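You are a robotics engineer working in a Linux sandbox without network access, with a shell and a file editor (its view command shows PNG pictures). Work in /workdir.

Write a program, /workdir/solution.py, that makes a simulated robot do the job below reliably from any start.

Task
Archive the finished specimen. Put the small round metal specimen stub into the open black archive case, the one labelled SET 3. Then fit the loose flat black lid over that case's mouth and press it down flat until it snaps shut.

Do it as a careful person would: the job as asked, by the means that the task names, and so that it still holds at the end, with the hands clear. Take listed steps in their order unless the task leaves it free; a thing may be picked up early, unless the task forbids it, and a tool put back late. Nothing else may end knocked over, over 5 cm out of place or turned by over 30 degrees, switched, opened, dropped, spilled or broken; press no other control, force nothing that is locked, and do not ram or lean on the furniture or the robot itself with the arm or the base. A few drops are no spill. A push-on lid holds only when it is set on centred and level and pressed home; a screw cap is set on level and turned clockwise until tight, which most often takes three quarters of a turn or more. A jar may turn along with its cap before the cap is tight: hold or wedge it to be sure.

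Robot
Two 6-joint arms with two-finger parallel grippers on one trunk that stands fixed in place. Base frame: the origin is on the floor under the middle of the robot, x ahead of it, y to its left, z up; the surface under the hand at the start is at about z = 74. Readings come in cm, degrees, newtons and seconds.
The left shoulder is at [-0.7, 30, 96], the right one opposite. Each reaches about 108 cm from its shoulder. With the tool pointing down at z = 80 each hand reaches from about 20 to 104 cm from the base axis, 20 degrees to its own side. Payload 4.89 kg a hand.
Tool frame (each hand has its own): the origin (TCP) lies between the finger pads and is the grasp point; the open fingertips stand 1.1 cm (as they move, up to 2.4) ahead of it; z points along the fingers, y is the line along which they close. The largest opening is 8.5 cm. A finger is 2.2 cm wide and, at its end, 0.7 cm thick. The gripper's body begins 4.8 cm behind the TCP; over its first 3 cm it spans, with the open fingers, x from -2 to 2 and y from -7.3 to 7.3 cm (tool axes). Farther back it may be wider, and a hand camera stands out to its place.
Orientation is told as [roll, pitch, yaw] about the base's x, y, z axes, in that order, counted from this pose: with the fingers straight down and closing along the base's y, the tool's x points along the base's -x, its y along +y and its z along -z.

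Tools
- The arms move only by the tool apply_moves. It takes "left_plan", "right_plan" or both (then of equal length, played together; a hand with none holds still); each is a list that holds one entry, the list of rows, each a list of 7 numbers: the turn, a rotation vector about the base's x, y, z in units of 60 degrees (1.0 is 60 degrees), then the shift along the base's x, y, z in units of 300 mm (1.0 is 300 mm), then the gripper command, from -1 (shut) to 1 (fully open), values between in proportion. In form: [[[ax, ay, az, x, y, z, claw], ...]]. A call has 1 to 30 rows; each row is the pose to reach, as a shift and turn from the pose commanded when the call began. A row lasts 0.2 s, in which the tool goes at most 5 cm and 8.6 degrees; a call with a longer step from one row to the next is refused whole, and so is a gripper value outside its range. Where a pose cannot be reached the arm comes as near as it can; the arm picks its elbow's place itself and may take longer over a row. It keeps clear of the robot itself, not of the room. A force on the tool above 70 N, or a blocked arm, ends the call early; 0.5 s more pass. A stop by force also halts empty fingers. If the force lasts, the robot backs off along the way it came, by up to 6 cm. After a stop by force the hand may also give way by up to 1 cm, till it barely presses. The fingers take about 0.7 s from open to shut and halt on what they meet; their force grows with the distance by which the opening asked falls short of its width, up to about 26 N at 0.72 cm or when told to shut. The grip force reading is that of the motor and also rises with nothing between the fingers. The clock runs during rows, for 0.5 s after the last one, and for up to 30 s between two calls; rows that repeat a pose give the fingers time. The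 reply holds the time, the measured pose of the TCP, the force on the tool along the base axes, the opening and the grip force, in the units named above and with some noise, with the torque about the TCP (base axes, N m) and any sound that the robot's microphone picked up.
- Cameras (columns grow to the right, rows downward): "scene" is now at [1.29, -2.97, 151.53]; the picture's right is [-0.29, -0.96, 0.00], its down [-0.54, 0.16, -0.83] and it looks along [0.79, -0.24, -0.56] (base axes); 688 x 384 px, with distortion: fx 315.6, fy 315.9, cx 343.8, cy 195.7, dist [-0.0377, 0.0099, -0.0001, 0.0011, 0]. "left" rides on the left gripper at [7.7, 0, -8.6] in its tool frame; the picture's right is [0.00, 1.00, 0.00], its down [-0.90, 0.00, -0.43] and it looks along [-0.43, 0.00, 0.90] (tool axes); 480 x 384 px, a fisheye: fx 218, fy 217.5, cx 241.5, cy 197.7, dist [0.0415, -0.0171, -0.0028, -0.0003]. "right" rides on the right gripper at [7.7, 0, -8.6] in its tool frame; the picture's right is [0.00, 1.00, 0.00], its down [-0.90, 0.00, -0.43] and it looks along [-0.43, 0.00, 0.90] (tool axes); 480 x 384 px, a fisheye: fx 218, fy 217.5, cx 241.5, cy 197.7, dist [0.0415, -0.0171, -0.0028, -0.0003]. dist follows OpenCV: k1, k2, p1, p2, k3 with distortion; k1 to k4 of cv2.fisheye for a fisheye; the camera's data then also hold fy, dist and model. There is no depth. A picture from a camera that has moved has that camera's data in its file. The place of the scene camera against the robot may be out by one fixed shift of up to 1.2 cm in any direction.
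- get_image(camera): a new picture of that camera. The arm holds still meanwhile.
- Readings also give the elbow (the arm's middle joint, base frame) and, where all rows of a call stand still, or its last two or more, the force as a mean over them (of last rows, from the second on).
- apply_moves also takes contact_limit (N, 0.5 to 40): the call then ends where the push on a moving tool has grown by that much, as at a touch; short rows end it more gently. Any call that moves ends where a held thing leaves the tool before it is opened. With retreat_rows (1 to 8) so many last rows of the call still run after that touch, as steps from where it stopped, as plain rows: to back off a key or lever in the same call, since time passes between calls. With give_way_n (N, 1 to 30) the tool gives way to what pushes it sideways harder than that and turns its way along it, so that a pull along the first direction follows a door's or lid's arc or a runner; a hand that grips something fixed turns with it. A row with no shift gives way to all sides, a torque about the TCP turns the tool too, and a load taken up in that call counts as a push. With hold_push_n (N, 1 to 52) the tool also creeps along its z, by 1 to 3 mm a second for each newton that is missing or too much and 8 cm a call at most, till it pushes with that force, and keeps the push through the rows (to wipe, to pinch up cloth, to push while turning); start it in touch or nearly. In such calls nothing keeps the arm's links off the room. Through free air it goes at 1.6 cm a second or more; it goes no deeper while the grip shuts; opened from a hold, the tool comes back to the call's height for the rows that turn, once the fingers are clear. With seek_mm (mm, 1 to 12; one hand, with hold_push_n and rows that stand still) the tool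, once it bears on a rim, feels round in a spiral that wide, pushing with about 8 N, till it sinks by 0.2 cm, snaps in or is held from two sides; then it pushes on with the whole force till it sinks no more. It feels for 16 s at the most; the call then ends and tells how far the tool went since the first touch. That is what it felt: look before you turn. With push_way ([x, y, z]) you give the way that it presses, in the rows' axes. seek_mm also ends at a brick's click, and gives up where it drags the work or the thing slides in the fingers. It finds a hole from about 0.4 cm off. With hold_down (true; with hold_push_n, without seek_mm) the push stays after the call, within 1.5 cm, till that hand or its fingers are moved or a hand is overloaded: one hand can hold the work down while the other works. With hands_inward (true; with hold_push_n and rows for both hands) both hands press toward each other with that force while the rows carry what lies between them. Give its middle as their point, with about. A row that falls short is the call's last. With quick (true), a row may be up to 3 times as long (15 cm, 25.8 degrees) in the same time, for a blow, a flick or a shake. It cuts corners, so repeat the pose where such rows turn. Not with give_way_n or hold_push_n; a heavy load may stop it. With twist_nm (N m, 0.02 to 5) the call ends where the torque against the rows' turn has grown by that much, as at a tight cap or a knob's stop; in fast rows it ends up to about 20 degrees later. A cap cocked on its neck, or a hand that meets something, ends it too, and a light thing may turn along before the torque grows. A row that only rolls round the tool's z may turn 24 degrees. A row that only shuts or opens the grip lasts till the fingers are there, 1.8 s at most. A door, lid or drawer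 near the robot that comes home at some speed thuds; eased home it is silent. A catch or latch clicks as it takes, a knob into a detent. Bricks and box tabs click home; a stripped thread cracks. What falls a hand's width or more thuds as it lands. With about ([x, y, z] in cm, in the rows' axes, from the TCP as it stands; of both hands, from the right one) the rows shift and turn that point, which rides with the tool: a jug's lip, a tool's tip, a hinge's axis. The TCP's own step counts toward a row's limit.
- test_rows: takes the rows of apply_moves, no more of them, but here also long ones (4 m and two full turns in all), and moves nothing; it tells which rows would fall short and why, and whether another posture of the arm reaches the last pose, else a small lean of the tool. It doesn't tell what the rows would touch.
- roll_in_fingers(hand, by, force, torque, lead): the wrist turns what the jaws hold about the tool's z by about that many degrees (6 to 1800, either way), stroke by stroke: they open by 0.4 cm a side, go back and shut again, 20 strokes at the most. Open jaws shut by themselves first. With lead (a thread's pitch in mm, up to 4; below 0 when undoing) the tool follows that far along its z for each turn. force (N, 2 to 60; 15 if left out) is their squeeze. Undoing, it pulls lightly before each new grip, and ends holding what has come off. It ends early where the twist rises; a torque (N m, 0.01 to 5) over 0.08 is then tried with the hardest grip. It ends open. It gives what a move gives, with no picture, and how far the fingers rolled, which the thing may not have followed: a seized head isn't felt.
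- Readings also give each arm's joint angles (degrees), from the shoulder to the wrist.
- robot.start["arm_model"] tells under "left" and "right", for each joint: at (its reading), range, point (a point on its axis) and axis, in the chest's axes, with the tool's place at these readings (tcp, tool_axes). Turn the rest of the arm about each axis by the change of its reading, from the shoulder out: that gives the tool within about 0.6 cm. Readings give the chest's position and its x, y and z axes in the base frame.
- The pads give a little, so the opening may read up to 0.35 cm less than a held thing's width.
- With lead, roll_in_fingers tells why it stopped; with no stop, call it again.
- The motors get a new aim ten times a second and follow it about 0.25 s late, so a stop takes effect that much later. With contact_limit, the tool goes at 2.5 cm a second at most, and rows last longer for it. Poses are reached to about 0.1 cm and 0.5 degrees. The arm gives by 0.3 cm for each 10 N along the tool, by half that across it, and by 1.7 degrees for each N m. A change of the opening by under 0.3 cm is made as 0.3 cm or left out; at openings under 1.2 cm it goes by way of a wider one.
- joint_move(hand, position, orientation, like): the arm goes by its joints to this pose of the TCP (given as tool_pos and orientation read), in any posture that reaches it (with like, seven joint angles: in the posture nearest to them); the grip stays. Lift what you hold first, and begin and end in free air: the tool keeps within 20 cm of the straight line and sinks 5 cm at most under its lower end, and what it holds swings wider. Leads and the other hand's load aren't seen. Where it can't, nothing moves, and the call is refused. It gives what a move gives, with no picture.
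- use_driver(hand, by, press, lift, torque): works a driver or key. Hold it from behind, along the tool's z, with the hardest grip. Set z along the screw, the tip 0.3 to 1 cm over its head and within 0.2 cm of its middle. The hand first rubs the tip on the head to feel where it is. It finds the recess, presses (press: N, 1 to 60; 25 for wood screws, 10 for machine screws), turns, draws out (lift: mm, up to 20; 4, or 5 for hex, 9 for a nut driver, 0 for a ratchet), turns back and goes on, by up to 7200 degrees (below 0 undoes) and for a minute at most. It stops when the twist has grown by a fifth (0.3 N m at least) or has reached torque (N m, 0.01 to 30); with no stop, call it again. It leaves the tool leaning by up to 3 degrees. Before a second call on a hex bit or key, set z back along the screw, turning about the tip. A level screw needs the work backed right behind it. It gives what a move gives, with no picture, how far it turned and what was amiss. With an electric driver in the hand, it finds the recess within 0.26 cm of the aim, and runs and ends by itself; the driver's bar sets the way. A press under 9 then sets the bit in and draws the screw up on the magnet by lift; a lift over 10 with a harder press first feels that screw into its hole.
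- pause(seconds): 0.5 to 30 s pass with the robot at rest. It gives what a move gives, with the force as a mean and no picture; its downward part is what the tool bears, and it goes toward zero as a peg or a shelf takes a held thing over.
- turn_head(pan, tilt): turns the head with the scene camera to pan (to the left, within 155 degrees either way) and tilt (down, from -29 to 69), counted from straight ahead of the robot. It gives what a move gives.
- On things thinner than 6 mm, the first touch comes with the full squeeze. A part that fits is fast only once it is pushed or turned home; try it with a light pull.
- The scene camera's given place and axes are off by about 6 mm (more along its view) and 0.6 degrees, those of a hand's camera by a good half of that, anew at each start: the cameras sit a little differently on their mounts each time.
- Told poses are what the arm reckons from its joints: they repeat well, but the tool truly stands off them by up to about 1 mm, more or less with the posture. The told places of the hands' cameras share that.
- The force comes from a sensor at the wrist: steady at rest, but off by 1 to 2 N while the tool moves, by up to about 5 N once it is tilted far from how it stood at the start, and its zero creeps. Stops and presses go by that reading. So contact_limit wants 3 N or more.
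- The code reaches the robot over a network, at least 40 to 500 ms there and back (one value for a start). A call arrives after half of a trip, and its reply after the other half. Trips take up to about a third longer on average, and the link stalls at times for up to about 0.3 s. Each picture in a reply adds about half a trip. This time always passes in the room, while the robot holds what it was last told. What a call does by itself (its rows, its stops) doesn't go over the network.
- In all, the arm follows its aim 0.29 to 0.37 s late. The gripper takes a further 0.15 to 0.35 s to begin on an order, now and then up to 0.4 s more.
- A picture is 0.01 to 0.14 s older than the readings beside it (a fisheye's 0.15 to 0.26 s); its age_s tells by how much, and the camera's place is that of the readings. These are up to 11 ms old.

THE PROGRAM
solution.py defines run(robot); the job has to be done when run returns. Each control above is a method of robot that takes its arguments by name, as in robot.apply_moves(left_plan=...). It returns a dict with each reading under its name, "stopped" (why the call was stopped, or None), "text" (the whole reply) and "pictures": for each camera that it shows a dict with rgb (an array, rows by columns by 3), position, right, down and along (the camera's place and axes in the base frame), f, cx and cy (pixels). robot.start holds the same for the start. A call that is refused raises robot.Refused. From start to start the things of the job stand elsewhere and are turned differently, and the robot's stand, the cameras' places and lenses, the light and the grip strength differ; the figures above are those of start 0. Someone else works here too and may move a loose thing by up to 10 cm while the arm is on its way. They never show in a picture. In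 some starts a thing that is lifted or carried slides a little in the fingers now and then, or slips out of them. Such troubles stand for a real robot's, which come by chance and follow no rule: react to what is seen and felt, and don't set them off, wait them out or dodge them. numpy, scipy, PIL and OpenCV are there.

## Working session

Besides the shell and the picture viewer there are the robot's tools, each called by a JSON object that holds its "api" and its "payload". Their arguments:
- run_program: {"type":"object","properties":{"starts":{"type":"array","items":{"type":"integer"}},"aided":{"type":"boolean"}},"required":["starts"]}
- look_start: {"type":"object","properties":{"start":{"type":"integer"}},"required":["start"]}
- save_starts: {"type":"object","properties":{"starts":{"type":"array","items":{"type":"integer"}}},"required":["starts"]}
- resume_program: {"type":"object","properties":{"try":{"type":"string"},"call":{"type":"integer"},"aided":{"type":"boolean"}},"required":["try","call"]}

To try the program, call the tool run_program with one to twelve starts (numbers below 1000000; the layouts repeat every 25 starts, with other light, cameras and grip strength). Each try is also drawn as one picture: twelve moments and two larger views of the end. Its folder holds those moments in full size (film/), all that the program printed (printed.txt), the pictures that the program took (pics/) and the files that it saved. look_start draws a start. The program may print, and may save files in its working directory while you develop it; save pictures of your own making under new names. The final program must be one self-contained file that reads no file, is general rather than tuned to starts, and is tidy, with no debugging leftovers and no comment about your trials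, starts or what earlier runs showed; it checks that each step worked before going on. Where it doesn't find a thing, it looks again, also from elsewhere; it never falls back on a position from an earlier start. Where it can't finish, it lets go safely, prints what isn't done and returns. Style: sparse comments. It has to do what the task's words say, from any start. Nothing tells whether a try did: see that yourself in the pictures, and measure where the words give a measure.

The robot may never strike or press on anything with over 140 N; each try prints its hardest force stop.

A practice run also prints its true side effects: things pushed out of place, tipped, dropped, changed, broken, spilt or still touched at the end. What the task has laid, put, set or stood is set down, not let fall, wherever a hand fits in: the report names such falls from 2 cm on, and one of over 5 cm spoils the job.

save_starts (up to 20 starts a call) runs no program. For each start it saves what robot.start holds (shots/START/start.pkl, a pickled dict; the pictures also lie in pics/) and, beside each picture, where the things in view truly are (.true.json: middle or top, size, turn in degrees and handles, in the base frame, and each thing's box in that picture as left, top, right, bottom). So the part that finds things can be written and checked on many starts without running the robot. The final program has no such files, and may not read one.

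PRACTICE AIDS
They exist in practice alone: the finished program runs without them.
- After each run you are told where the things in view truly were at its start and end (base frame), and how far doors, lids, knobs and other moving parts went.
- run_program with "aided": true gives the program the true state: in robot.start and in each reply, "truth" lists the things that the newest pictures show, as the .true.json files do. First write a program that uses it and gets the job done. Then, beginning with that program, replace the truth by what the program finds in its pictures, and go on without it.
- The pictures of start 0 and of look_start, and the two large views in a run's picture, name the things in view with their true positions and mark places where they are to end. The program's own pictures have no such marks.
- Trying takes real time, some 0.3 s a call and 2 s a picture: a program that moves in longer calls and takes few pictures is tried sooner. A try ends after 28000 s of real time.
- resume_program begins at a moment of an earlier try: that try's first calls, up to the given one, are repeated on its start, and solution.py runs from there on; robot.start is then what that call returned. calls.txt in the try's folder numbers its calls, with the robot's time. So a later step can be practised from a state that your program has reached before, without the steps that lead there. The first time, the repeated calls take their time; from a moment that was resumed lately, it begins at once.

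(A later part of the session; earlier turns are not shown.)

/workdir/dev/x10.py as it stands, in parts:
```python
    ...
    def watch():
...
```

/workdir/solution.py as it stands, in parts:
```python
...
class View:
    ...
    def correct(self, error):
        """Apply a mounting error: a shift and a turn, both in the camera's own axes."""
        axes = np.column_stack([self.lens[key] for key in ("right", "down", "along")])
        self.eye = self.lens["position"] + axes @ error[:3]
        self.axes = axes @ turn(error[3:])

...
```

{"api": "resume_program", "payload": {"try": "056_start163", "call": 54, "aided": true}}

```text
start 163: the program ran to its end; ended at 210 s after 32 calls; force stops 0; side effects: none; picture: runs/061_start163/film.png
truly, at the start (base frame, cm): specimen stub middle [86.3, 38.3, 74.9], turned -180.0 degrees; slide archive case middle [54.0, -25.2, 83.2], turned 74.0 degrees; ring binder middle [69.0, 4.5, 88.5], turned -90.0 degrees; slide archive case lid middle [75.0, -6.0, 92.7], turned -90.0 degrees; slide archive case lid middle [75.0, -14.2, 92.7], turned -90.0 degrees; sputter coater lid middle [62.8, -59.5, 115.4], turned to -0.0 degrees (shut 0.0, open 88.0); slide archive case lid middle [54.0, -10.0, 77.8], turned -90.0 degrees
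truly, at the end (base frame, cm): 
truly, parts that move: sputter coater lid turns from 0 (shut) to 88 (open) degrees: -0 at the start, -0 to -0 on the way, -0 at the end
0 0 [] None
1 0 [] None
2 0 [] None
3 0 [] None
4 0 [] None
5 0 [] None
6 0 [] None
7 0 [] None
8 0 [] None
9 0 [] None
10 0 [] None
11 0 [] None
12 0 [] None
13 0 [] None
14 0 [] None
15 0 [] None
```

```bash
cd /workdir; cp dev/solution_final.py solution.py; md5sum solution.py; python3 - <<'E'
import cv2,glob,numpy as np,pickle
W=pickle.load(open(sorted(glob.glob('/workdir/runs/*_start163/watch.pkl'))[-1],'rb'))
ims=[]
for i,p in enumerate(W):
    c=p['rgb'][70:200,205:280,::-1].astype('f4'); c=(255*np.clip(c/70,0,1)**.8).astype('u1')
    c=cv2.resize(c,None,fx=2.4,fy=2.4,interpolation=cv2.INTER_CUBIC); cv2.putText(c,f'{5*i}s',(2,14),0,.5,(0,255,255)); ims.append(c)
cv2.imwrite('/workdir/pics/o.png',np.vstack([np.hstack(ims[:8]),np.hstack(ims[8:])]))
E
```

```text
438623c1aff4049dd9884044055c5fe8  solution.py
```

View /workdir/pics/o.png

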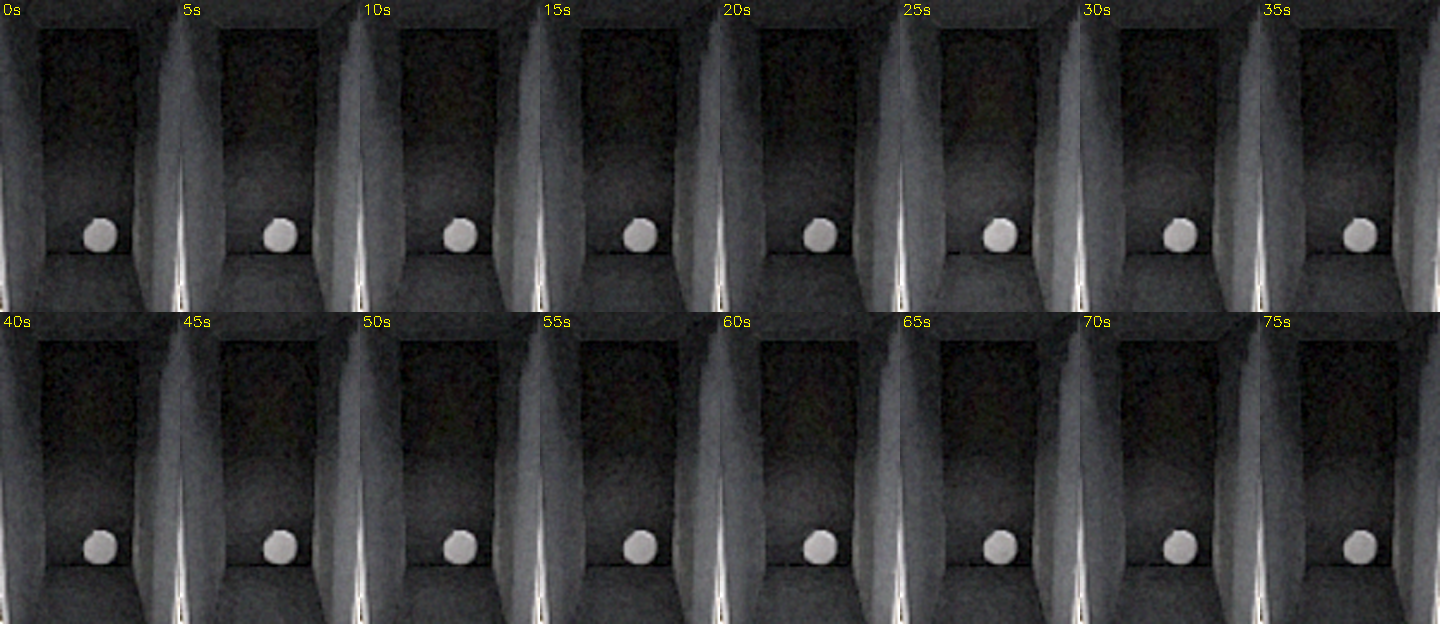

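{"api": "run_program", "payload": {"starts": [301,302,303,304,305,306,307,308,310,322,323,324]}}

```text
start 301: the program ran to its end; ended at 249 s after 122 calls; force stops 0; side effects: none; picture: runs/062_start301/film.png
truly, at the start (base frame, cm): specimen stub middle [76.8, 12.2, 74.9], turned 97.0 degrees; slide archive case middle [73.0, -26.3, 83.2], turned 84.0 degrees; sputter coater lid middle [62.8, -59.5, 115.4], turned to -0.0 degrees (shut 0.0, open 88.0); ring binder middle [69.0, 4.5, 88.5], turned -90.0 degrees; sputter coater power switch middle [44.3, -50.0, 88.5], turned to -0.0 degrees (shut 0.0, open 36.0); slide archive case lid middle [75.0, -14.2, 92.7], turned -90.0 degrees; slide archive case lid middle [75.0, -6.0, 92.7], turned -90.0 degrees; sputter coater timer knob middle [44.7, -62.0, 88.0], turned to 0.0 degrees (shut 0.0, open 180.0); slide archive case lid middle [54.0, -10.0, 77.8], turned -90.0 degrees; slide archive case middle [75.0, -14.2, 83.2], turned -90.0 degrees
truly, at the end (base frame, cm): specimen stub middle [78.7, -25.0, 75.5], turned 140.0 degrees; slide archive case middle [72.8, -26.4, 83.2], turned 85.0 degrees; slide archive case lid middle [72.8, -26.4, 92.7], turned -96.0 degrees; slide archive case lid middle [75.0, -14.2, 92.7], turned -90.0 degrees; sputter coater lid middle [62.8, -59.5, 115.4], turned to -0.0 degrees (shut 0.0, open 88.0); slide archive case lid middle [75.0, -6.0, 92.7], turned -90.0 degrees; sputter coater power switch middle [44.3, -50.0, 88.5], turned to -0.0 degrees (shut 0.0, open 36.0); slide archive case middle [75.0, -14.2, 83.2], turned -90.0 degrees; printed sheet middle [59.0, 32.0, 74.0], its own corners [[49.7, 17.0, 74.1], [71.2, 19.2, 74.0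], [68.3, 47.0, 74.0], [46.8, 44.7, 74.0]], 100% lying open; ring binder middle [69.0, 4.5, 88.5], turned -90.0 degrees; filament box middle [54.0, -10.0, 75.7], turned 0.0 degrees; slide archive case middle [75.0, -6.0, 83.2], turned -90.0 degrees
truly, parts that move: sputter coater lid turns from 0 (shut) to 88 (open) degrees: -0 at the start, -0 to -0 on the way, -0 at the end; sputter coater power switch turns from 0 (shut) to 36 (open) degrees: -0 at the start, -0 to -0 on the way, -0 at the end; sputter coater timer knob turns from 0 (shut) to 180 (open) degrees: 0 at the start, 0 to 0 on the way, 0 at the end; plastic tower top drawer slides from 0 (shut) to 260 (open) mm: 0 at the start, 0 to 0 on the way, 0 at the end; sputter coater pump button slides from 0 (shut) to 3 (open) mm: -0 at the start, -0 to -0 on the way, -0 at the end; sputter coater coat button slides from 0 (shut) to 3 (open) mm: -0 at the start, -0 to -0 on the way, -0 at the end
Trouble: the stub slipped out of the right hand.
Trouble: the right hand missed the stub.
Trouble: the stub slipped out of the right hand.
Done: the stub is in the case and the lid has snapped shut.

start 302: the program ran to its end; ended at 208 s after 92 calls; force stops 0; side effects: none; picture: runs/062_start302/film.png
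truly, at the start (base frame, cm): specimen stub middle [95.6, 33.3, 74.9], turned 17.0 degrees; slide archive case middle [77.8, -25.1, 83.2], turned 81.0 degrees; sputter coater power switch middle [54.3, -50.0, 88.5], turned to -0.0 degrees (shut 0.0, open 36.0); sputter coater lid middle [72.8, -59.5, 115.4], turned to -0.0 degrees (shut 0.0, open 88.0)
truly, at the end (base frame, cm): specimen stub middle [75.5, -25.1, 75.2], turned 19.0 degrees; slide archive case middle [77.7, -25.2, 83.2], turned 81.0 degrees; slide archive case lid middle [77.7, -25.2, 92.7], turned -99.0 degrees; slide archive case lid middle [85.0, -14.2, 92.7], turned -90.0 degrees; sputter coater lid middle [72.8, -59.5, 115.4], turned to -0.0 degrees (shut 0.0, open 88.0); slide archive case lid middle [85.0, -6.0, 92.7], turned -90.0 degrees; sputter coater power switch middle [54.3, -50.0, 88.5], turned to -0.0 degrees (shut 0.0, open 36.0); slide archive case middle [85.0, -14.2, 83.2], turned -90.0 degrees; printed sheet middle [69.0, 32.0, 74.0], its own corners [[59.7, 17.0, 74.1], [81.2, 19.2, 74.0], [78.3, 47.0, 74.0], [56.8, 44.7, 74.0]], 100% lying open; ring binder middle [79.0, 4.5, 88.5], turned -90.0 degrees; filament box middle [64.0, -10.1, 75.7], turned 0.0 degrees; slide archive case middle [85.0, -6.0, 83.2], turned -90.0 degrees
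truly, parts that move: sputter coater power switch turns from 0 (shut) to 36 (open) degrees: -0 at the start, -0 to -0 on the way, -0 at the end; sputter coater lid turns from 0 (shut) to 88 (open) degrees: -0 at the start, -0 to -0 on the way, -0 at the end; sputter coater timer knob turns from 0 (shut) to 180 (open) degrees: 0 at the start, 0 to 0 on the way, 0 at the end; sputter coater pump button slides from 0 (shut) to 3 (open) mm: -0 at the start, -0 to -0 on the way, -0 at the end; plastic tower top drawer slides from 0 (shut) to 260 (open) mm: 0 at the start, 0 to 0 on the way, 0 at the end
Done: the stub is in the case and the lid has snapped shut.

start 303: the program ran to its end; ended at 202 s after 92 calls; force stops 0; side effects: none; picture: runs/062_start303/film.png
truly, at the start (base frame, cm): specimen stub middle [84.8, 41.4, 74.9], turned -96.0 degrees; slide archive case middle [59.1, -26.9, 83.2], turned 123.0 degrees; sputter coater lid middle [67.8, -59.5, 115.4], turned to -0.0 degrees (shut 0.0, open 88.0); sputter coater power switch middle [49.3, -50.0, 88.5], turned to -0.0 degrees (shut 0.0, open 36.0); sputter coater timer knob middle [49.7, -62.0, 88.0], turned to 0.0 degrees (shut 0.0, open 180.0); ring binder middle [74.0, 4.5, 88.5], turned -90.0 degrees; sputter coater pump button middle [41.8, -53.0, 80.7], slid to -0.0 (shut 0.0, open 0.3)
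truly, at the end (base frame, cm): specimen stub middle [59.1, -27.4, 75.2], turned -161.0 degrees; slide archive case middle [58.9, -26.9, 83.2], turned 123.0 degrees; slide archive case lid middle [58.9, -26.9, 92.7], turned -57.0 degrees; slide archive case lid middle [80.0, -14.2, 92.7], turned -90.0 degrees; sputter coater lid middle [67.8, -59.5, 115.4], turned to -0.0 degrees (shut 0.0, open 88.0); slide archive case lid middle [80.0, -6.0, 92.7], turned -90.0 degrees; sputter coater power switch middle [49.3, -50.0, 88.5], turned to -0.0 degrees (shut 0.0, open 36.0); slide archive case middle [80.0, -14.2, 83.2], turned -90.0 degrees; printed sheet middle [64.0, 32.0, 74.0], its own corners [[54.7, 17.0, 74.1], [76.2, 19.3, 74.0], [73.3, 47.0, 74.0], [51.8, 44.7, 74.0]], 100% lying open; ring binder middle [74.0, 4.5, 88.5], turned -90.0 degrees; filament box middle [59.0, -10.0, 75.7], turned 0.0 degrees; slide archive case middle [80.0, -6.0, 83.2], turned -90.0 degrees
truly, parts that move: sputter coater lid turns from 0 (shut) to 88 (open) degrees: -0 at the start, -0 to -0 on the way, -0 at the end; sputter coater power switch turns from 0 (shut) to 36 (open) degrees: -0 at the start, -0 to -0 on the way, -0 at the end; sputter coater timer knob turns from 0 (shut) to 180 (open) degrees: 0 at the start, 0 to 0 on the way, 0 at the end; sputter coater pump button slides from 0 (shut) to 3 (open) mm: -0 at the start, -0 to -0 on the way, -0 at the end; sputter coater coat button slides from 0 (shut) to 3 (open) mm: -0 at the start, -0 to -0 on the way, -0 at the end; plastic tower top drawer slides from 0 (shut) to 260 (open) mm: 0 at the start, 0 to 0 on the way, 0 at the end
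Trouble: the stub slipped out of the left hand.
Done: the stub is in the case and the lid has snapped shut.

start 304: the program ran to its end; ended at 196 s after 102 calls; force stops 0; side effects: none; picture: runs/062_start304/film.png
truly, at the start (base frame, cm): specimen stub middle [78.7, 32.9, 74.9], turned 174.0 degrees; slide archive case middle [66.5, -21.8, 83.2], turned 114.0 degrees; sputter coater lid middle [62.8, -54.5, 115.4], turned to -0.0 degrees (shut 0.0, open 88.0); sputter coater power switch middle [44.3, -45.0, 88.5], turned to -0.0 degrees (shut 0.0, open 36.0); ring binder middle [69.0, 9.5, 88.5], turned -90.0 degrees; sputter coater timer knob middle [44.7, -57.0, 88.0], turned to 0.0 degrees (shut 0.0, open 180.0); slide archive case lid middle [75.0, -9.2, 92.7], turned -90.0 degrees
truly, at the end (base frame, cm): specimen stub middle [60.2, -24.1, 75.5], turned 64.0 degrees; slide archive case middle [66.5, -21.7, 83.2], turned 114.0 degrees; slide archive case lid middle [66.5, -21.7, 92.7], turned -66.0 degrees; slide archive case lid middle [75.0, -9.2, 92.7], turned -90.0 degrees; sputter coater lid middle [62.8, -54.5, 115.4], turned to -0.0 degrees (shut 0.0, open 88.0); slide archive case lid middle [75.0, -1.0, 92.7], turned -90.0 degrees; sputter coater power switch middle [44.3, -45.0, 88.5], turned to -0.0 degrees (shut 0.0, open 36.0); slide archive case middle [75.0, -9.2, 83.2], turned -90.0 degrees; printed sheet middle [59.0, 37.0, 74.0], its own corners [[49.7, 22.0, 74.1], [71.2, 24.3, 74.0], [68.3, 52.0, 74.0], [46.8, 49.7, 74.0]], 100% lying open; ring binder middle [69.0, 9.5, 88.5], turned -90.0 degrees; filament box middle [54.0, -5.0, 75.7], turned 0.0 degrees; slide archive case middle [75.0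, -1.0, 83.2], turned -90.0 degrees
truly, parts that move: sputter coater lid turns from 0 (shut) to 88 (open) degrees: -0 at the start, -0 to -0 on the way, -0 at the end; sputter coater power switch turns from 0 (shut) to 36 (open) degrees: -0 at the start, -0 to -0 on the way, -0 at the end; sputter coater timer knob turns from 0 (shut) to 180 (open) degrees: 0 at the start, 0 to 0 on the way, 0 at the end; plastic tower top drawer slides from 0 (shut) to 260 (open) mm: 0 at the start, 0 to 0 on the way, 0 at the end; sputter coater pump button slides from 0 (shut) to 3 (open) mm: -0 at the start, -0 to -0 on the way, -0 at the end
Trouble: the stub slipped out of the left hand.
Trouble: the right hand missed the stub.
Trouble: the stub slipped out of the right hand.
Done: the stub is in the case and the lid has snapped shut.

start 305: the program ran to its end; ended at 215 s after 108 calls; force stops 0; side effects: none; picture: runs/062_start305/film.png
truly, at the start (base frame, cm): specimen stub middle [67.7, 17.4, 74.9], turned -62.0 degrees; slide archive case middle [82.4, -24.1, 83.2], turned 84.0 degrees; sputter coater power switch middle [49.3, -45.0, 88.5], turned to -0.0 degrees (shut 0.0, open 36.0); sputter coater lid middle [67.8, -54.5, 115.4], turned to -0.0 degrees (shut 0.0, open 88.0); ring binder middle [74.0, 9.5, 88.5], turned -90.0 degrees; slide archive case lid middle [80.0, -1.0, 92.7], turned -90.0 degrees; sputter coater timer knob middle [49.7, -57.0, 88.0], turned to 0.0 degrees (shut 0.0, open 180.0); slide archive case lid middle [80.0, -9.2, 92.7], turned -90.0 degrees; sputter coater pump button middle [41.8, -48.0, 80.7], slid to -0.0 (shut 0.0, open 0.3); slide archive case lid middle [59.0, -5.0, 77.8], turned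 -90.0 degrees
truly, at the end (base frame, cm): specimen stub middle [81.9, -24.5, 75.2], turned -154.0 degrees; slide archive case middle [82.3, -24.0, 83.2], turned 84.0 degrees; slide archive case lid middle [82.3, -24.0, 92.7], turned -96.0 degrees; slide archive case lid middle [80.0, -9.2, 92.7], turned -90.0 degrees; sputter coater lid middle [67.8, -54.5, 115.4], turned to -0.0 degrees (shut 0.0, open 88.0); slide archive case lid middle [80.0, -1.0, 92.7], turned -90.0 degrees; sputter coater power switch middle [49.3, -45.0, 88.5], turned to -0.0 degrees (shut 0.0, open 36.0); slide archive case middle [80.0, -9.2, 83.2], turned -90.0 degrees; printed sheet middle [64.0, 37.0, 74.0], its own corners [[54.7, 22.0, 74.1], [76.2, 24.3, 74.0], [73.3, 52.0, 74.0], [51.8, 49.7, 74.0]], 100% lying open; ring binder middle [74.0, 9.5, 88.5], turned -90.0 degrees; filament box middle [59.0, -5.0, 75.7], turned 0.0 degrees; slide archive case middle [80.0, -1.0, 83.2], turned -90.0 degrees
truly, parts that move: sputter coater power switch turns from 0 (shut) to 36 (open) degrees: -0 at the start, -0 to -0 on the way, -0 at the end; sputter coater lid turns from 0 (shut) to 88 (open) degrees: -0 at the start, -0 to -0 on the way, -0 at the end; sputter coater timer knob turns from 0 (shut) to 180 (open) degrees: 0 at the start, 0 to 0 on the way, 0 at the end; sputter coater pump button slides from 0 (shut) to 3 (open) mm: -0 at the start, -0 to -0 on the way, -0 at the end; plastic tower top drawer slides from 0 (shut) to 260 (open) mm: 0 at the start, 0 to 0 on the way, 0 at the end
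Trouble: the right hand missed the stub.
Done: the stub is in the case and the lid has snapped shut.

start 306: the program ran to its end; ended at 206 s after 98 calls; force stops 0; side effects: none; picture: runs/062_start306/film.png
truly, at the start (base frame, cm): specimen stub middle [89.7, 40.0, 74.9], turned -159.0 degrees; slide archive case middle [85.0, -17.4, 83.2], turned -90.0 degrees; sputter coater power switch middle [54.3, -45.0, 88.5], turned to -0.0 degrees (shut 0.0, open 36.0); sputter coater lid middle [72.8, -54.5, 115.4], turned to -0.0 degrees (shut 0.0, open 88.0); slide archive case lid middle [85.0, -9.2, 92.7], turned -90.0 degrees; slide archive case lid middle [64.0, -5.0, 77.8], turned -90.0 degrees; sputter coater pump button middle [46.7, -48.0, 80.7], slid to -0.0 (shut 0.0, open 0.3); filament box middle [64.0, -5.0, 75.7], turned 0.0 degrees; ring binder middle [79.0, 9.5, 88.5], turned -90.0 degrees; slide archive case lid middle [85.0, -1.0, 92.7], turned -90.0 degrees; sputter coater timer knob middle [54.7, -57.0, 88.0], turned to 0.0 degrees (shut 0.0, open 180.0)
truly, at the end (base frame, cm): specimen stub middle [78.5, -16.8, 75.5], turned 15.0 degrees; slide archive case middle [84.9, -17.4, 83.2], turned -90.0 degrees; slide archive case lid middle [84.9, -17.4, 92.7], turned -90.0 degrees; slide archive case lid middle [85.0, -9.2, 92.7], turned -90.0 degrees; sputter coater lid middle [72.8, -54.5, 115.4], turned to -0.0 degrees (shut 0.0, open 88.0); slide archive case lid middle [85.0, -1.0, 92.7], turned -90.0 degrees; sputter coater power switch middle [54.3, -45.0, 88.5], turned to -0.0 degrees (shut 0.0, open 36.0); slide archive case middle [85.0, -9.2, 83.2], turned -90.0 degrees; printed sheet middle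 [69.0, 37.0, 74.0], its own corners [[59.7, 22.0, 74.1], [81.2, 24.2, 74.0], [78.3, 52.0, 74.0], [56.8, 49.7, 74.0]], 100% lying open; ring binder middle [79.0, 9.5, 88.5], turned -90.0 degrees; filament box middle [64.0, -5.0, 75.7], turned 0.0 degrees; slide archive case middle [85.0, -1.0, 83.2], turned -90.0 degrees
truly, parts that move: sputter coater power switch turns from 0 (shut) to 36 (open) degrees: -0 at the start, -0 to -0 on the way, -0 at the end; sputter coater lid turns from 0 (shut) to 88 (open) degrees: -0 at the start, -0 to -0 on the way, -0 at the end; sputter coater pump button slides from 0 (shut) to 3 (open) mm: -0 at the start, -0 to -0 on the way, -0 at the end; sputter coater timer knob turns from 0 (shut) to 180 (open) degrees: 0 at the start, 0 to 0 on the way, 0 at the end; plastic tower top drawer slides from 0 (shut) to 260 (open) mm: 0 at the start, 0 to 0 on the way, 0 at the end
Done: the stub is in the case and the lid has snapped shut.

start 307: the program ran to its end; ended at 284 s after 133 calls; force stops 0; side effects: none; picture: runs/062_start307/film.png
truly, at the start (base frame, cm): specimen stub middle [87.8, 14.5, 74.9], turned 127.0 degrees; slide archive case middle [67.2, -27.0, 83.2], turned -119.0 degrees; sputter coater lid middle [67.8, -59.5, 115.4], turned to -0.0 degrees (shut 0.0, open 88.0); sputter coater power switch middle [49.3, -50.0, 88.5], turned to -0.0 degrees (shut 0.0, open 36.0); sputter coater timer knob middle [49.7, -62.0, 88.0], turned to 0.0 degrees (shut 0.0, open 180.0); ring binder middle [74.0, 4.5, 88.5], turned -90.0 degrees
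truly, at the end (base frame, cm): specimen stub middle [71.8, -28.0, 75.5], turned -29.0 degrees; slide archive case middle [67.1, -27.1, 83.2], turned -119.0 degrees; slide archive case lid middle [67.1, -27.1, 92.7], turned -119.0 degrees; slide archive case lid middle [80.0, -14.2, 92.7], turned -90.0 degrees; sputter coater lid middle [67.8, -59.5, 115.4], turned to -0.0 degrees (shut 0.0, open 88.0); slide archive case lid middle [80.0, -6.0, 92.7], turned -90.0 degrees; sputter coater power switch middle [49.3, -50.0, 88.5], turned to -0.0 degrees (shut 0.0, open 36.0); slide archive case middle [80.0, -14.2, 83.2], turned -90.0 degrees; printed sheet middle [64.0, 32.0, 74.0], its own corners [[54.7, 17.0, 74.1], [76.2, 19.2, 74.0], [73.3, 47.0, 74.0], [51.8, 44.7, 74.0]], 100% lying open; ring binder middle [74.0, 4.5, 88.5], turned -90.0 degrees; filament box middle [59.0, -10.1, 75.7], turned 0.0 degrees; slide archive case middle [80.0, -6.0, 83.2], turned -90.0 degrees
truly, parts that move: sputter coater lid turns from 0 (shut) to 88 (open) degrees: -0 at the start, -0 to -0 on the way, -0 at the end; sputter coater power switch turns from 0 (shut) to 36 (open) degrees: -0 at the start, -0 to -0 on the way, -0 at the end; sputter coater timer knob turns from 0 (shut) to 180 (open) degrees: 0 at the start, 0 to 0 on the way, 0 at the end; sputter coater pump button slides from 0 (shut) to 3 (open) mm: -0 at the start, -0 to -0 on the way, -0 at the end; sputter coater coat button slides from 0 (shut) to 3 (open) mm: -0 at the start, -0 to -0 on the way, -0 at the end; plastic tower top drawer slides from 0 (shut) to 260 (open) mm: 0 at the start, 0 to 0 on the way, 0 at the end
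Trouble: the left hand missed the stub.
Trouble: the stub slipped out of the left hand.
Trouble: the stub slipped out of the right hand.
Done: the stub is in the case and the lid has snapped shut.

start 308: the program ran to its end; ended at 222 s after 101 calls; force stops 0; side effects: none; picture: runs/062_start308/film.png
truly, at the start (base frame, cm): specimen stub middle [84.5, 7.2, 74.9], turned -105.0 degrees; slide archive case middle [66.0, -33.9, 83.2], turned -79.0 degrees; sputter coater lid middle [62.8, -64.5, 115.4], turned to -0.0 degrees (shut 0.0, open 88.0); sputter coater power switch middle [44.3, -55.0, 88.5], turned to -0.0 degrees (shut 0.0, open 36.0); sputter coater timer knob middle [44.7, -67.0, 88.0], turned to 0.0 degrees (shut 0.0, open 180.0); ring binder middle [69.0, -0.5, 88.5], turned -90.0 degrees; slide archive case lid middle [75.0, -11.0, 92.7], turned -90.0 degrees; sputter coater pump button middle [36.7, -58.0, 80.7], slid to -0.0 (shut 0.0, open 0.3); slide archive case lid middle [54.0, -15.0, 77.8], turned -90.0 degrees; slide archive case lid middle [75.0, -19.2, 92.7], turned -90.0 degrees; sputter coater coat button middle [36.7, -69.0, 80.7], slid to -0.0 (shut 0.0, open 0.3); filament box middle [54.0, -15.0, 75.7], turned 0.0 degrees; slide archive case middle [75.0, -11.0, 83.2], turned -90.0 degrees
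truly, at the end (base frame, cm): specimen stub middle [67.2, -32.0, 75.2], turned -149.0 degrees; slide archive case middle [66.0, -33.9, 83.2], turned -79.0 degrees; slide archive case lid middle [66.0, -33.9, 92.7], turned -80.0 degrees; slide archive case lid middle [75.0, -19.2, 92.7], turned -90.0 degrees; sputter coater lid middle [62.8, -64.5, 115.4], turned to -0.0 degrees (shut 0.0, open 88.0); slide archive case lid middle [75.0, -11.0, 92.7], turned -90.0 degrees; sputter coater power switch middle [44.3, -55.0, 88.5], turned to -0.0 degrees (shut 0.0, open 36.0); slide archive case middle [75.0, -19.2, 83.2], turned -90.0 degrees; printed sheet middle [59.0, 27.0, 74.0], its own corners [[49.7, 12.0, 74.1], [71.2, 14.2, 74.0], [68.3, 42.0, 74.0], [46.8, 39.7, 74.0]], 100% lying open; ring binder middle [69.0, -0.5, 88.5], turned -90.0 degrees; filament box middle [54.0, -15.0, 75.7], turned 0.0 degrees; slide archive case middle [75.0, -11.0, 83.2], turned -90.0 degrees
truly, parts that move: sputter coater lid turns from 0 (shut) to 88 (open) degrees: -0 at the start, -0 to -0 on the way, -0 at the end; sputter coater power switch turns from 0 (shut) to 36 (open) degrees: -0 at the start, -0 to -0 on the way, -0 at the end; sputter coater timer knob turns from 0 (shut) to 180 (open) degrees: 0 at the start, 0 to 0 on the way, 0 at the end; sputter coater pump button slides from 0 (shut) to 3 (open) mm: -0 at the start, -0 to -0 on the way, -0 at the end; sputter coater coat button slides from 0 (shut) to 3 (open) mm: -0 at the start, -0 to -0 on the way, -0 at the end; plastic tower top drawer slides from 0 (shut) to 260 (open) mm: 0 at the start, 0 to 0 on the way, 0 at the end
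Trouble: the right hand missed the stub.
Done: the stub is in the case and the lid has snapped shut.

start 310: the program ran to its end; ended at 257 s after 119 calls; force stops 0; side effects: none; picture: runs/062_start310/film.png
truly, at the start (base frame, cm): specimen stub middle [74.6, 8.6, 74.9], turned -20.0 degrees; slide archive case middle [79.4, -34.6, 83.2], turned 88.0 degrees; sputter coater lid middle [72.8, -64.5, 115.4], turned to -0.0 degrees (shut 0.0, open 88.0); sputter coater power switch middle [54.3, -55.0, 88.5], turned to -0.0 degrees (shut 0.0, open 36.0); sputter coater timer knob middle [54.7, -67.0, 88.0], turned to 0.0 degrees (shut 0.0, open 180.0)
truly, at the end (base frame, cm): specimen stub middle [86.2, -34.8, 75.5], turned 22.0 degrees; slide archive case middle [79.4, -34.5, 83.2], turned 88.0 degrees; slide archive case lid middle [79.4, -34.5, 92.7], turned -91.0 degrees; slide archive case lid middle [85.0, -19.2, 92.7], turned -90.0 degrees; sputter coater lid middle [72.8, -64.5, 115.4], turned to -0.0 degrees (shut 0.0, open 88.0); slide archive case lid middle [85.0, -11.0, 92.7], turned -90.0 degrees; sputter coater power switch middle [54.3, -55.0, 88.5], turned to -0.0 degrees (shut 0.0, open 36.0); slide archive case middle [85.0, -19.2, 83.2], turned -90.0 degrees; printed sheet middle [69.0, 27.0, 74.0], its own corners [[59.7, 12.0, 74.1], [81.2, 14.2, 74.0], [78.3, 42.0, 74.0], [56.8, 39.7, 74.0]], 100% lying open; ring binder middle [79.0, -0.5, 88.5], turned -90.0 degrees; filament box middle [64.0, -15.0, 75.7], turned 0.0 degrees; slide archive case middle [85.0, -11.0, 83.2], turned -90.0 degrees
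truly, parts that move: sputter coater lid turns from 0 (shut) to 88 (open) degrees: -0 at the start, -0 to -0 on the way, -0 at the end; sputter coater power switch turns from 0 (shut) to 36 (open) degrees: -0 at the start, -0 to -0 on the way, -0 at the end; sputter coater timer knob turns from 0 (shut) to 180 (open) degrees: 0 at the start, 0 to 0 on the way, 0 at the end; plastic tower top drawer slides from 0 (shut) to 260 (open) mm: 0 at the start, 0 to 0 on the way, 0 at the end; sputter coater pump button slides from 0 (shut) to 3 (open) mm: -0 at the start, -0 to -0 on the way, -0 at the end
Trouble: the stub slipped out of the right hand.
Trouble: the stub slipped out of the right hand.
Done: the stub is in the case and the lid has snapped shut.

start 322: the program ran to its end; ended at 198 s after 84 calls; force stops 0; side effects: none; picture: runs/062_start322/film.png
truly, at the start (base frame, cm): specimen stub middle [59.8, 13.0, 74.9], turned 3.0 degrees; slide archive case middle [80.0, -22.4, 83.2], turned -90.0 degrees; sputter coater lid middle [67.8, -59.5, 115.4], turned to -0.0 degrees (shut 0.0, open 88.0); sputter coater power switch middle [49.3, -50.0, 88.5], turned to -0.0 degrees (shut 0.0, open 36.0); slide archive case lid middle [80.0, -14.2, 92.7], turned -90.0 degrees; sputter coater timer knob middle [49.7, -62.0, 88.0], turned to 0.0 degrees (shut 0.0, open 180.0); slide archive case lid middle [80.0, -6.0, 92.7], turned -90.0 degrees; sputter coater pump button middle [41.7, -53.0, 80.7], slid to -0.0 (shut 0.0, open 0.3); slide archive case middle [80.0, -14.2, 83.2], turned -90.0 degrees; slide archive case lid middle [59.0, -10.0, 77.8], turned -90.0 degrees
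truly, at the end (base frame, cm): specimen stub middle [81.2, -23.3, 75.2], turned 63.0 degrees; slide archive case middle [80.0, -22.4, 83.2], turned -90.0 degrees; slide archive case lid middle [80.0, -22.4, 92.7], turned -90.0 degrees; slide archive case lid middle [80.0, -14.2, 92.7], turned -90.0 degrees; sputter coater lid middle [67.8, -59.5, 115.4], turned to -0.0 degrees (shut 0.0, open 88.0); slide archive case lid middle [80.0, -6.0, 92.7], turned -90.0 degrees; sputter coater power switch middle [49.3, -50.0, 88.5], turned to -0.0 degrees (shut 0.0, open 36.0); slide archive case middle [80.0, -14.2, 83.2], turned -90.0 degrees; printed sheet middle [64.0, 32.0, 74.0], its own corners [[54.7, 17.0, 74.1], [76.2, 19.2, 74.0], [73.3, 47.0, 74.0], [51.8, 44.7, 74.0]], 100% lying open; ring binder middle [74.0, 4.5, 88.5], turned -90.0 degrees; filament box middle [59.0, -10.0, 75.7], turned 0.0 degrees; slide archive case middle [80.0, -6.0, 83.2], turned -90.0 degrees
truly, parts that move: sputter coater lid turns from 0 (shut) to 88 (open) degrees: -0 at the start, -0 to -0 on the way, -0 at the end; sputter coater power switch turns from 0 (shut) to 36 (open) degrees: -0 at the start, -0 to -0 on the way, -0 at the end; sputter coater timer knob turns from 0 (shut) to 180 (open) degrees: 0 at the start, 0 to 0 on the way, 0 at the end; sputter coater pump button slides from 0 (shut) to 3 (open) mm: -0 at the start, -0 to -0 on the way, -0 at the end; plastic tower top drawer slides from 0 (shut) to 260 (open) mm: 0 at the start, 0 to 0 on the way, 0 at the end
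Done: the stub is in the case and the lid has snapped shut.

start 323: the program ran to its end; ended at 190 s after 94 calls; force stops 0; side effects: none; picture: runs/062_start323/film.png
truly, at the start (base frame, cm): specimen stub middle [84.2, 47.4, 74.9], turned -137.0 degrees; slide archive case middle [68.2, -20.8, 83.2], turned 163.0 degrees; sputter coater power switch middle [54.3, -45.0, 88.5], turned to -0.0 degrees (shut 0.0, open 36.0); sputter coater lid middle [72.8, -54.5, 115.4], turned to -0.0 degrees (shut 0.0, open 88.0); ring binder middle [79.0, 9.5, 88.5], turned -90.0 degrees; sputter coater timer knob middle [54.7, -57.0, 88.0], turned to 0.0 degrees (shut 0.0, open 180.0); sputter coater pump button middle [46.8, -48.0, 80.7], slid to -0.0 (shut 0.0, open 0.3); slide archive case lid middle [85.0, -1.0, 92.7], turned -90.0 degrees
truly, at the end (base frame, cm): specimen stub middle [70.1, -20.5, 75.2], turned -37.0 degrees; slide archive case middle [68.2, -20.8, 83.2], turned 163.0 degrees; slide archive case lid middle [68.2, -20.8, 92.7], turned -17.0 degrees; slide archive case lid middle [85.0, -9.2, 92.7], turned -90.0 degrees; sputter coater lid middle [72.8, -54.5, 115.4], turned to -0.0 degrees (shut 0.0, open 88.0); slide archive case lid middle [85.0, -1.0, 92.7], turned -90.0 degrees; sputter coater power switch middle [54.3, -45.0, 88.5], turned to -0.0 degrees (shut 0.0, open 36.0); slide archive case middle [85.0, -9.2, 83.2], turned -90.0 degrees; printed sheet middle [69.0, 37.0, 74.0], its own corners [[59.7, 22.0, 74.1], [81.2, 24.3, 74.0], [78.3, 52.0, 74.0], [56.8, 49.7, 74.0]], 100% lying open; ring binder middle [79.0, 9.5, 88.5], turned -90.0 degrees; filament box middle [64.0, -5.0, 75.7], turned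 0.0 degrees; slide archive case middle [85.0, -1.0, 83.2], turned -90.0 degrees
truly, parts that move: sputter coater power switch turns from 0 (shut) to 36 (open) degrees: -0 at the start, -0 to -0 on the way, -0 at the end; sputter coater lid turns from 0 (shut) to 88 (open) degrees: -0 at the start, -0 to -0 on the way, -0 at the end; sputter coater timer knob turns from 0 (shut) to 180 (open) degrees: 0 at the start, 0 to 0 on the way, 0 at the end; sputter coater pump button slides from 0 (shut) to 3 (open) mm: -0 at the start, -0 to -0 on the way, -0 at the end; plastic tower top drawer slides from 0 (shut) to 260 (open) mm: 0 at the start, 0 to 0 on the way, 0 at the end; sputter coater coat button slides from 0 (shut) to 3 (open) mm: -0 at the start, -0 to -0 on the way, -0 at the end
Done: the stub is in the case and the lid has snapped shut.

start 324: the program ran to its end; ended at 194 s after 99 calls; force stops 0; side effects: none; picture: runs/062_start324/film.png
truly, at the start (base frame, cm): specimen stub middle [82.2, 43.7, 74.9], turned -24.0 degrees; slide archive case middle [60.6, -23.4, 83.2], turned -57.0 degrees
truly, at the end (base frame, cm): specimen stub middle [59.8, -23.2, 75.5], turned -151.0 degrees; slide archive case middle [60.6, -23.5, 83.2], turned -57.0 degrees; slide archive case lid middle [60.6, -23.5, 92.7], turned -58.0 degrees; slide archive case lid middle [80.0, -14.2, 92.7], turned -90.0 degrees; sputter coater lid middle [67.8, -59.5, 115.4], turned to -0.0 degrees (shut 0.0, open 88.0); slide archive case lid middle [80.0, -6.0, 92.7], turned -90.0 degrees; sputter coater power switch middle [49.3, -50.0, 88.5], turned to -0.0 degrees (shut 0.0, open 36.0); slide archive case middle [80.0, -14.2,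 83.2], turned -90.0 degrees; printed sheet middle [64.0, 32.0, 74.0], its own corners [[54.7, 17.0, 74.1], [76.2, 19.2, 74.0], [73.3, 47.0, 74.0], [51.8, 44.7, 74.0]], 100% lying open; ring binder middle [74.0, 4.5, 88.5], turned -90.0 degrees; filament box middle [59.0, -10.0, 75.7], turned 0.0 degrees; slide archive case middle [80.0, -6.0, 83.2], turned -90.0 degrees
truly, parts that move: sputter coater lid turns from 0 (shut) to 88 (open) degrees: -0 at the start, -0 to -0 on the way, -0 at the end; sputter coater power switch turns from 0 (shut) to 36 (open) degrees: -0 at the start, -0 to -0 on the way, -0 at the end; sputter coater pump button slides from 0 (shut) to 3 (open) mm: -0 at the start, -0 to -0 on the way, -0 at the end; sputter coater timer knob turns from 0 (shut) to 180 (open) degrees: 0 at the start, 0 to 0 on the way, 0 at the end; plastic tower top drawer slides from 0 (shut) to 260 (open) mm: 0 at the start, 0 to 0 on the way, 0 at the end; sputter coater coat button slides from 0 (shut) to 3 (open) mm: -0 at the start, -0 to -0 on the way, -0 at the end
Done: the stub is in the case and the lid has snapped shut.
```

```bash
cd /workdir/dev; md5sum ../solution.py ../runs/062_start324/solution.py; grep -c "slipped" ../runs/05[6]_*/printed.txt ../runs/062_*/printed.txt | grep -v ':0' | tr '\n' ' '; echo; grep -l missed ../runs/056_*/printed.txt ../runs/062_*/printed.txt | wc -l; grep -n "open(\|pickle\|log(\|truth" ../solution.py
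cat > t62.py <<'E'
from h import *
import json
ims=[]
for run in ('056_start166','062_start305','062_start308'):
    print(run); row=[]
    for f in sorted(glob.glob(f'/workdir/runs/{run}/pics/*.png'))[3:]:
        j=json.load(open(f[:-4]+'.json'))
        if 'scene' in f: continue
        p=j.get('position')
        if p is None: print(j.keys()); break
        if p[2]<94 and p[1]>-8: print('  ',f[-14:],np.round(p,1)); row.append(f)
    for f in (row+[None]*4)[:4]:
        im=cv2.resize(cv2.imread(f),(360,288)) if f else np.zeros((288,360,3),'u1')
        if f: cv2.putText(im,run[4:]+' '+f.split('/')[-1],(2,14),0,.5,(0,255,255))
        ims.append(im)
cv2.imwrite('/workdir/pics/o.png',np.vstack([np.hstack(ims[i:i+4]) for i in range(0,12,4)]))
E
python3 t62.py
```

```text
438623c1aff4049dd9884044055c5fe8  ../solution.py
438623c1aff4049dd9884044055c5fe8  ../runs/062_start324/solution.py
../runs/056_start161/printed.txt:1 ../runs/056_start169/printed.txt:2 ../runs/056_start170/printed.txt:1 ../runs/056_start171/printed.txt:2 ../runs/062_start301/printed.txt:2 ../runs/062_start303/printed.txt:1 ../runs/062_start304/printed.txt:2 ../runs/062_start307/printed.txt:2 ../runs/062_start310/printed.txt:2 
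6
175:        return np.log(cv2.GaussianBlur(self.grey, (0, 0), 0.7) + 0.06 * self.bright)
260:        darker = np.log(0.26 * view.bright) - view.sample(inside, view.shade())
456:    plan = view.sample(points, np.log(view.grey + 0.06 * view.bright))
056_start166
   s/029_left.png [66.3 21.4 91.1]
   s/031_left.png [66.8 22.  91.1]
   s/039_left.png [66.8 22.1 91.2]
   s/041_left.png [68.  29.4 91.2]
   /059_right.png [37.5  7.9 88. ]
062_start305
   s/031_left.png [67.9 31.8 85.6]
   /048_right.png [44.5 18.1 87.9]
   /055_right.png [44.5 18.2 87.9]
   /058_right.png [42.4 12.6 87.9]
   /087_right.png [53.  -4.8 93.8]
062_start308
   s/030_left.png [76.6 20.7 83.4]
   /048_right.png [39.4  8.1 88. ]
   /055_right.png [39.3  8.1 87.9]
   /058_right.png [35.6 -0.7 87.9]
```

View /workdir/pics/o.png

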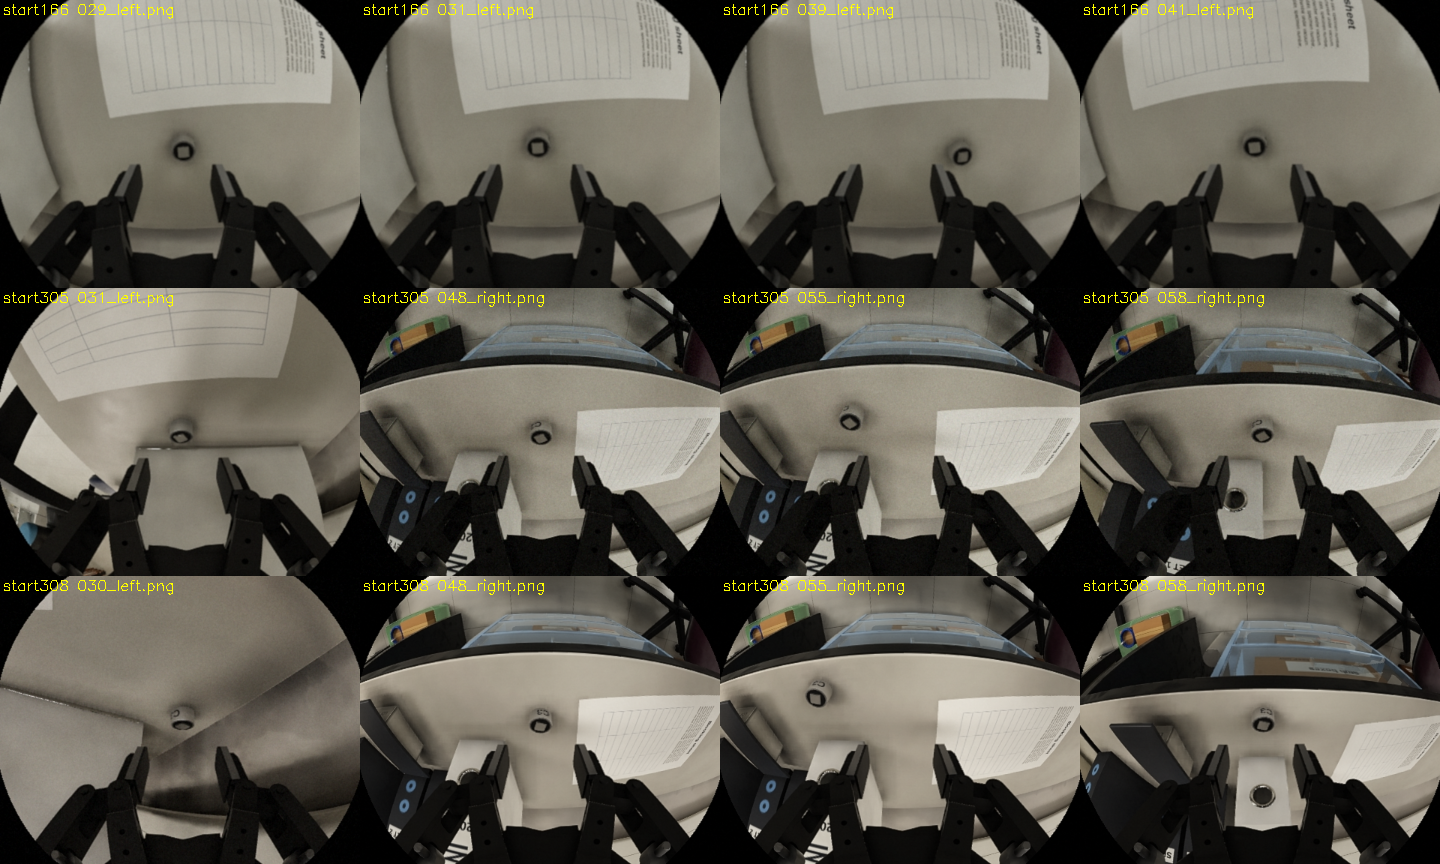

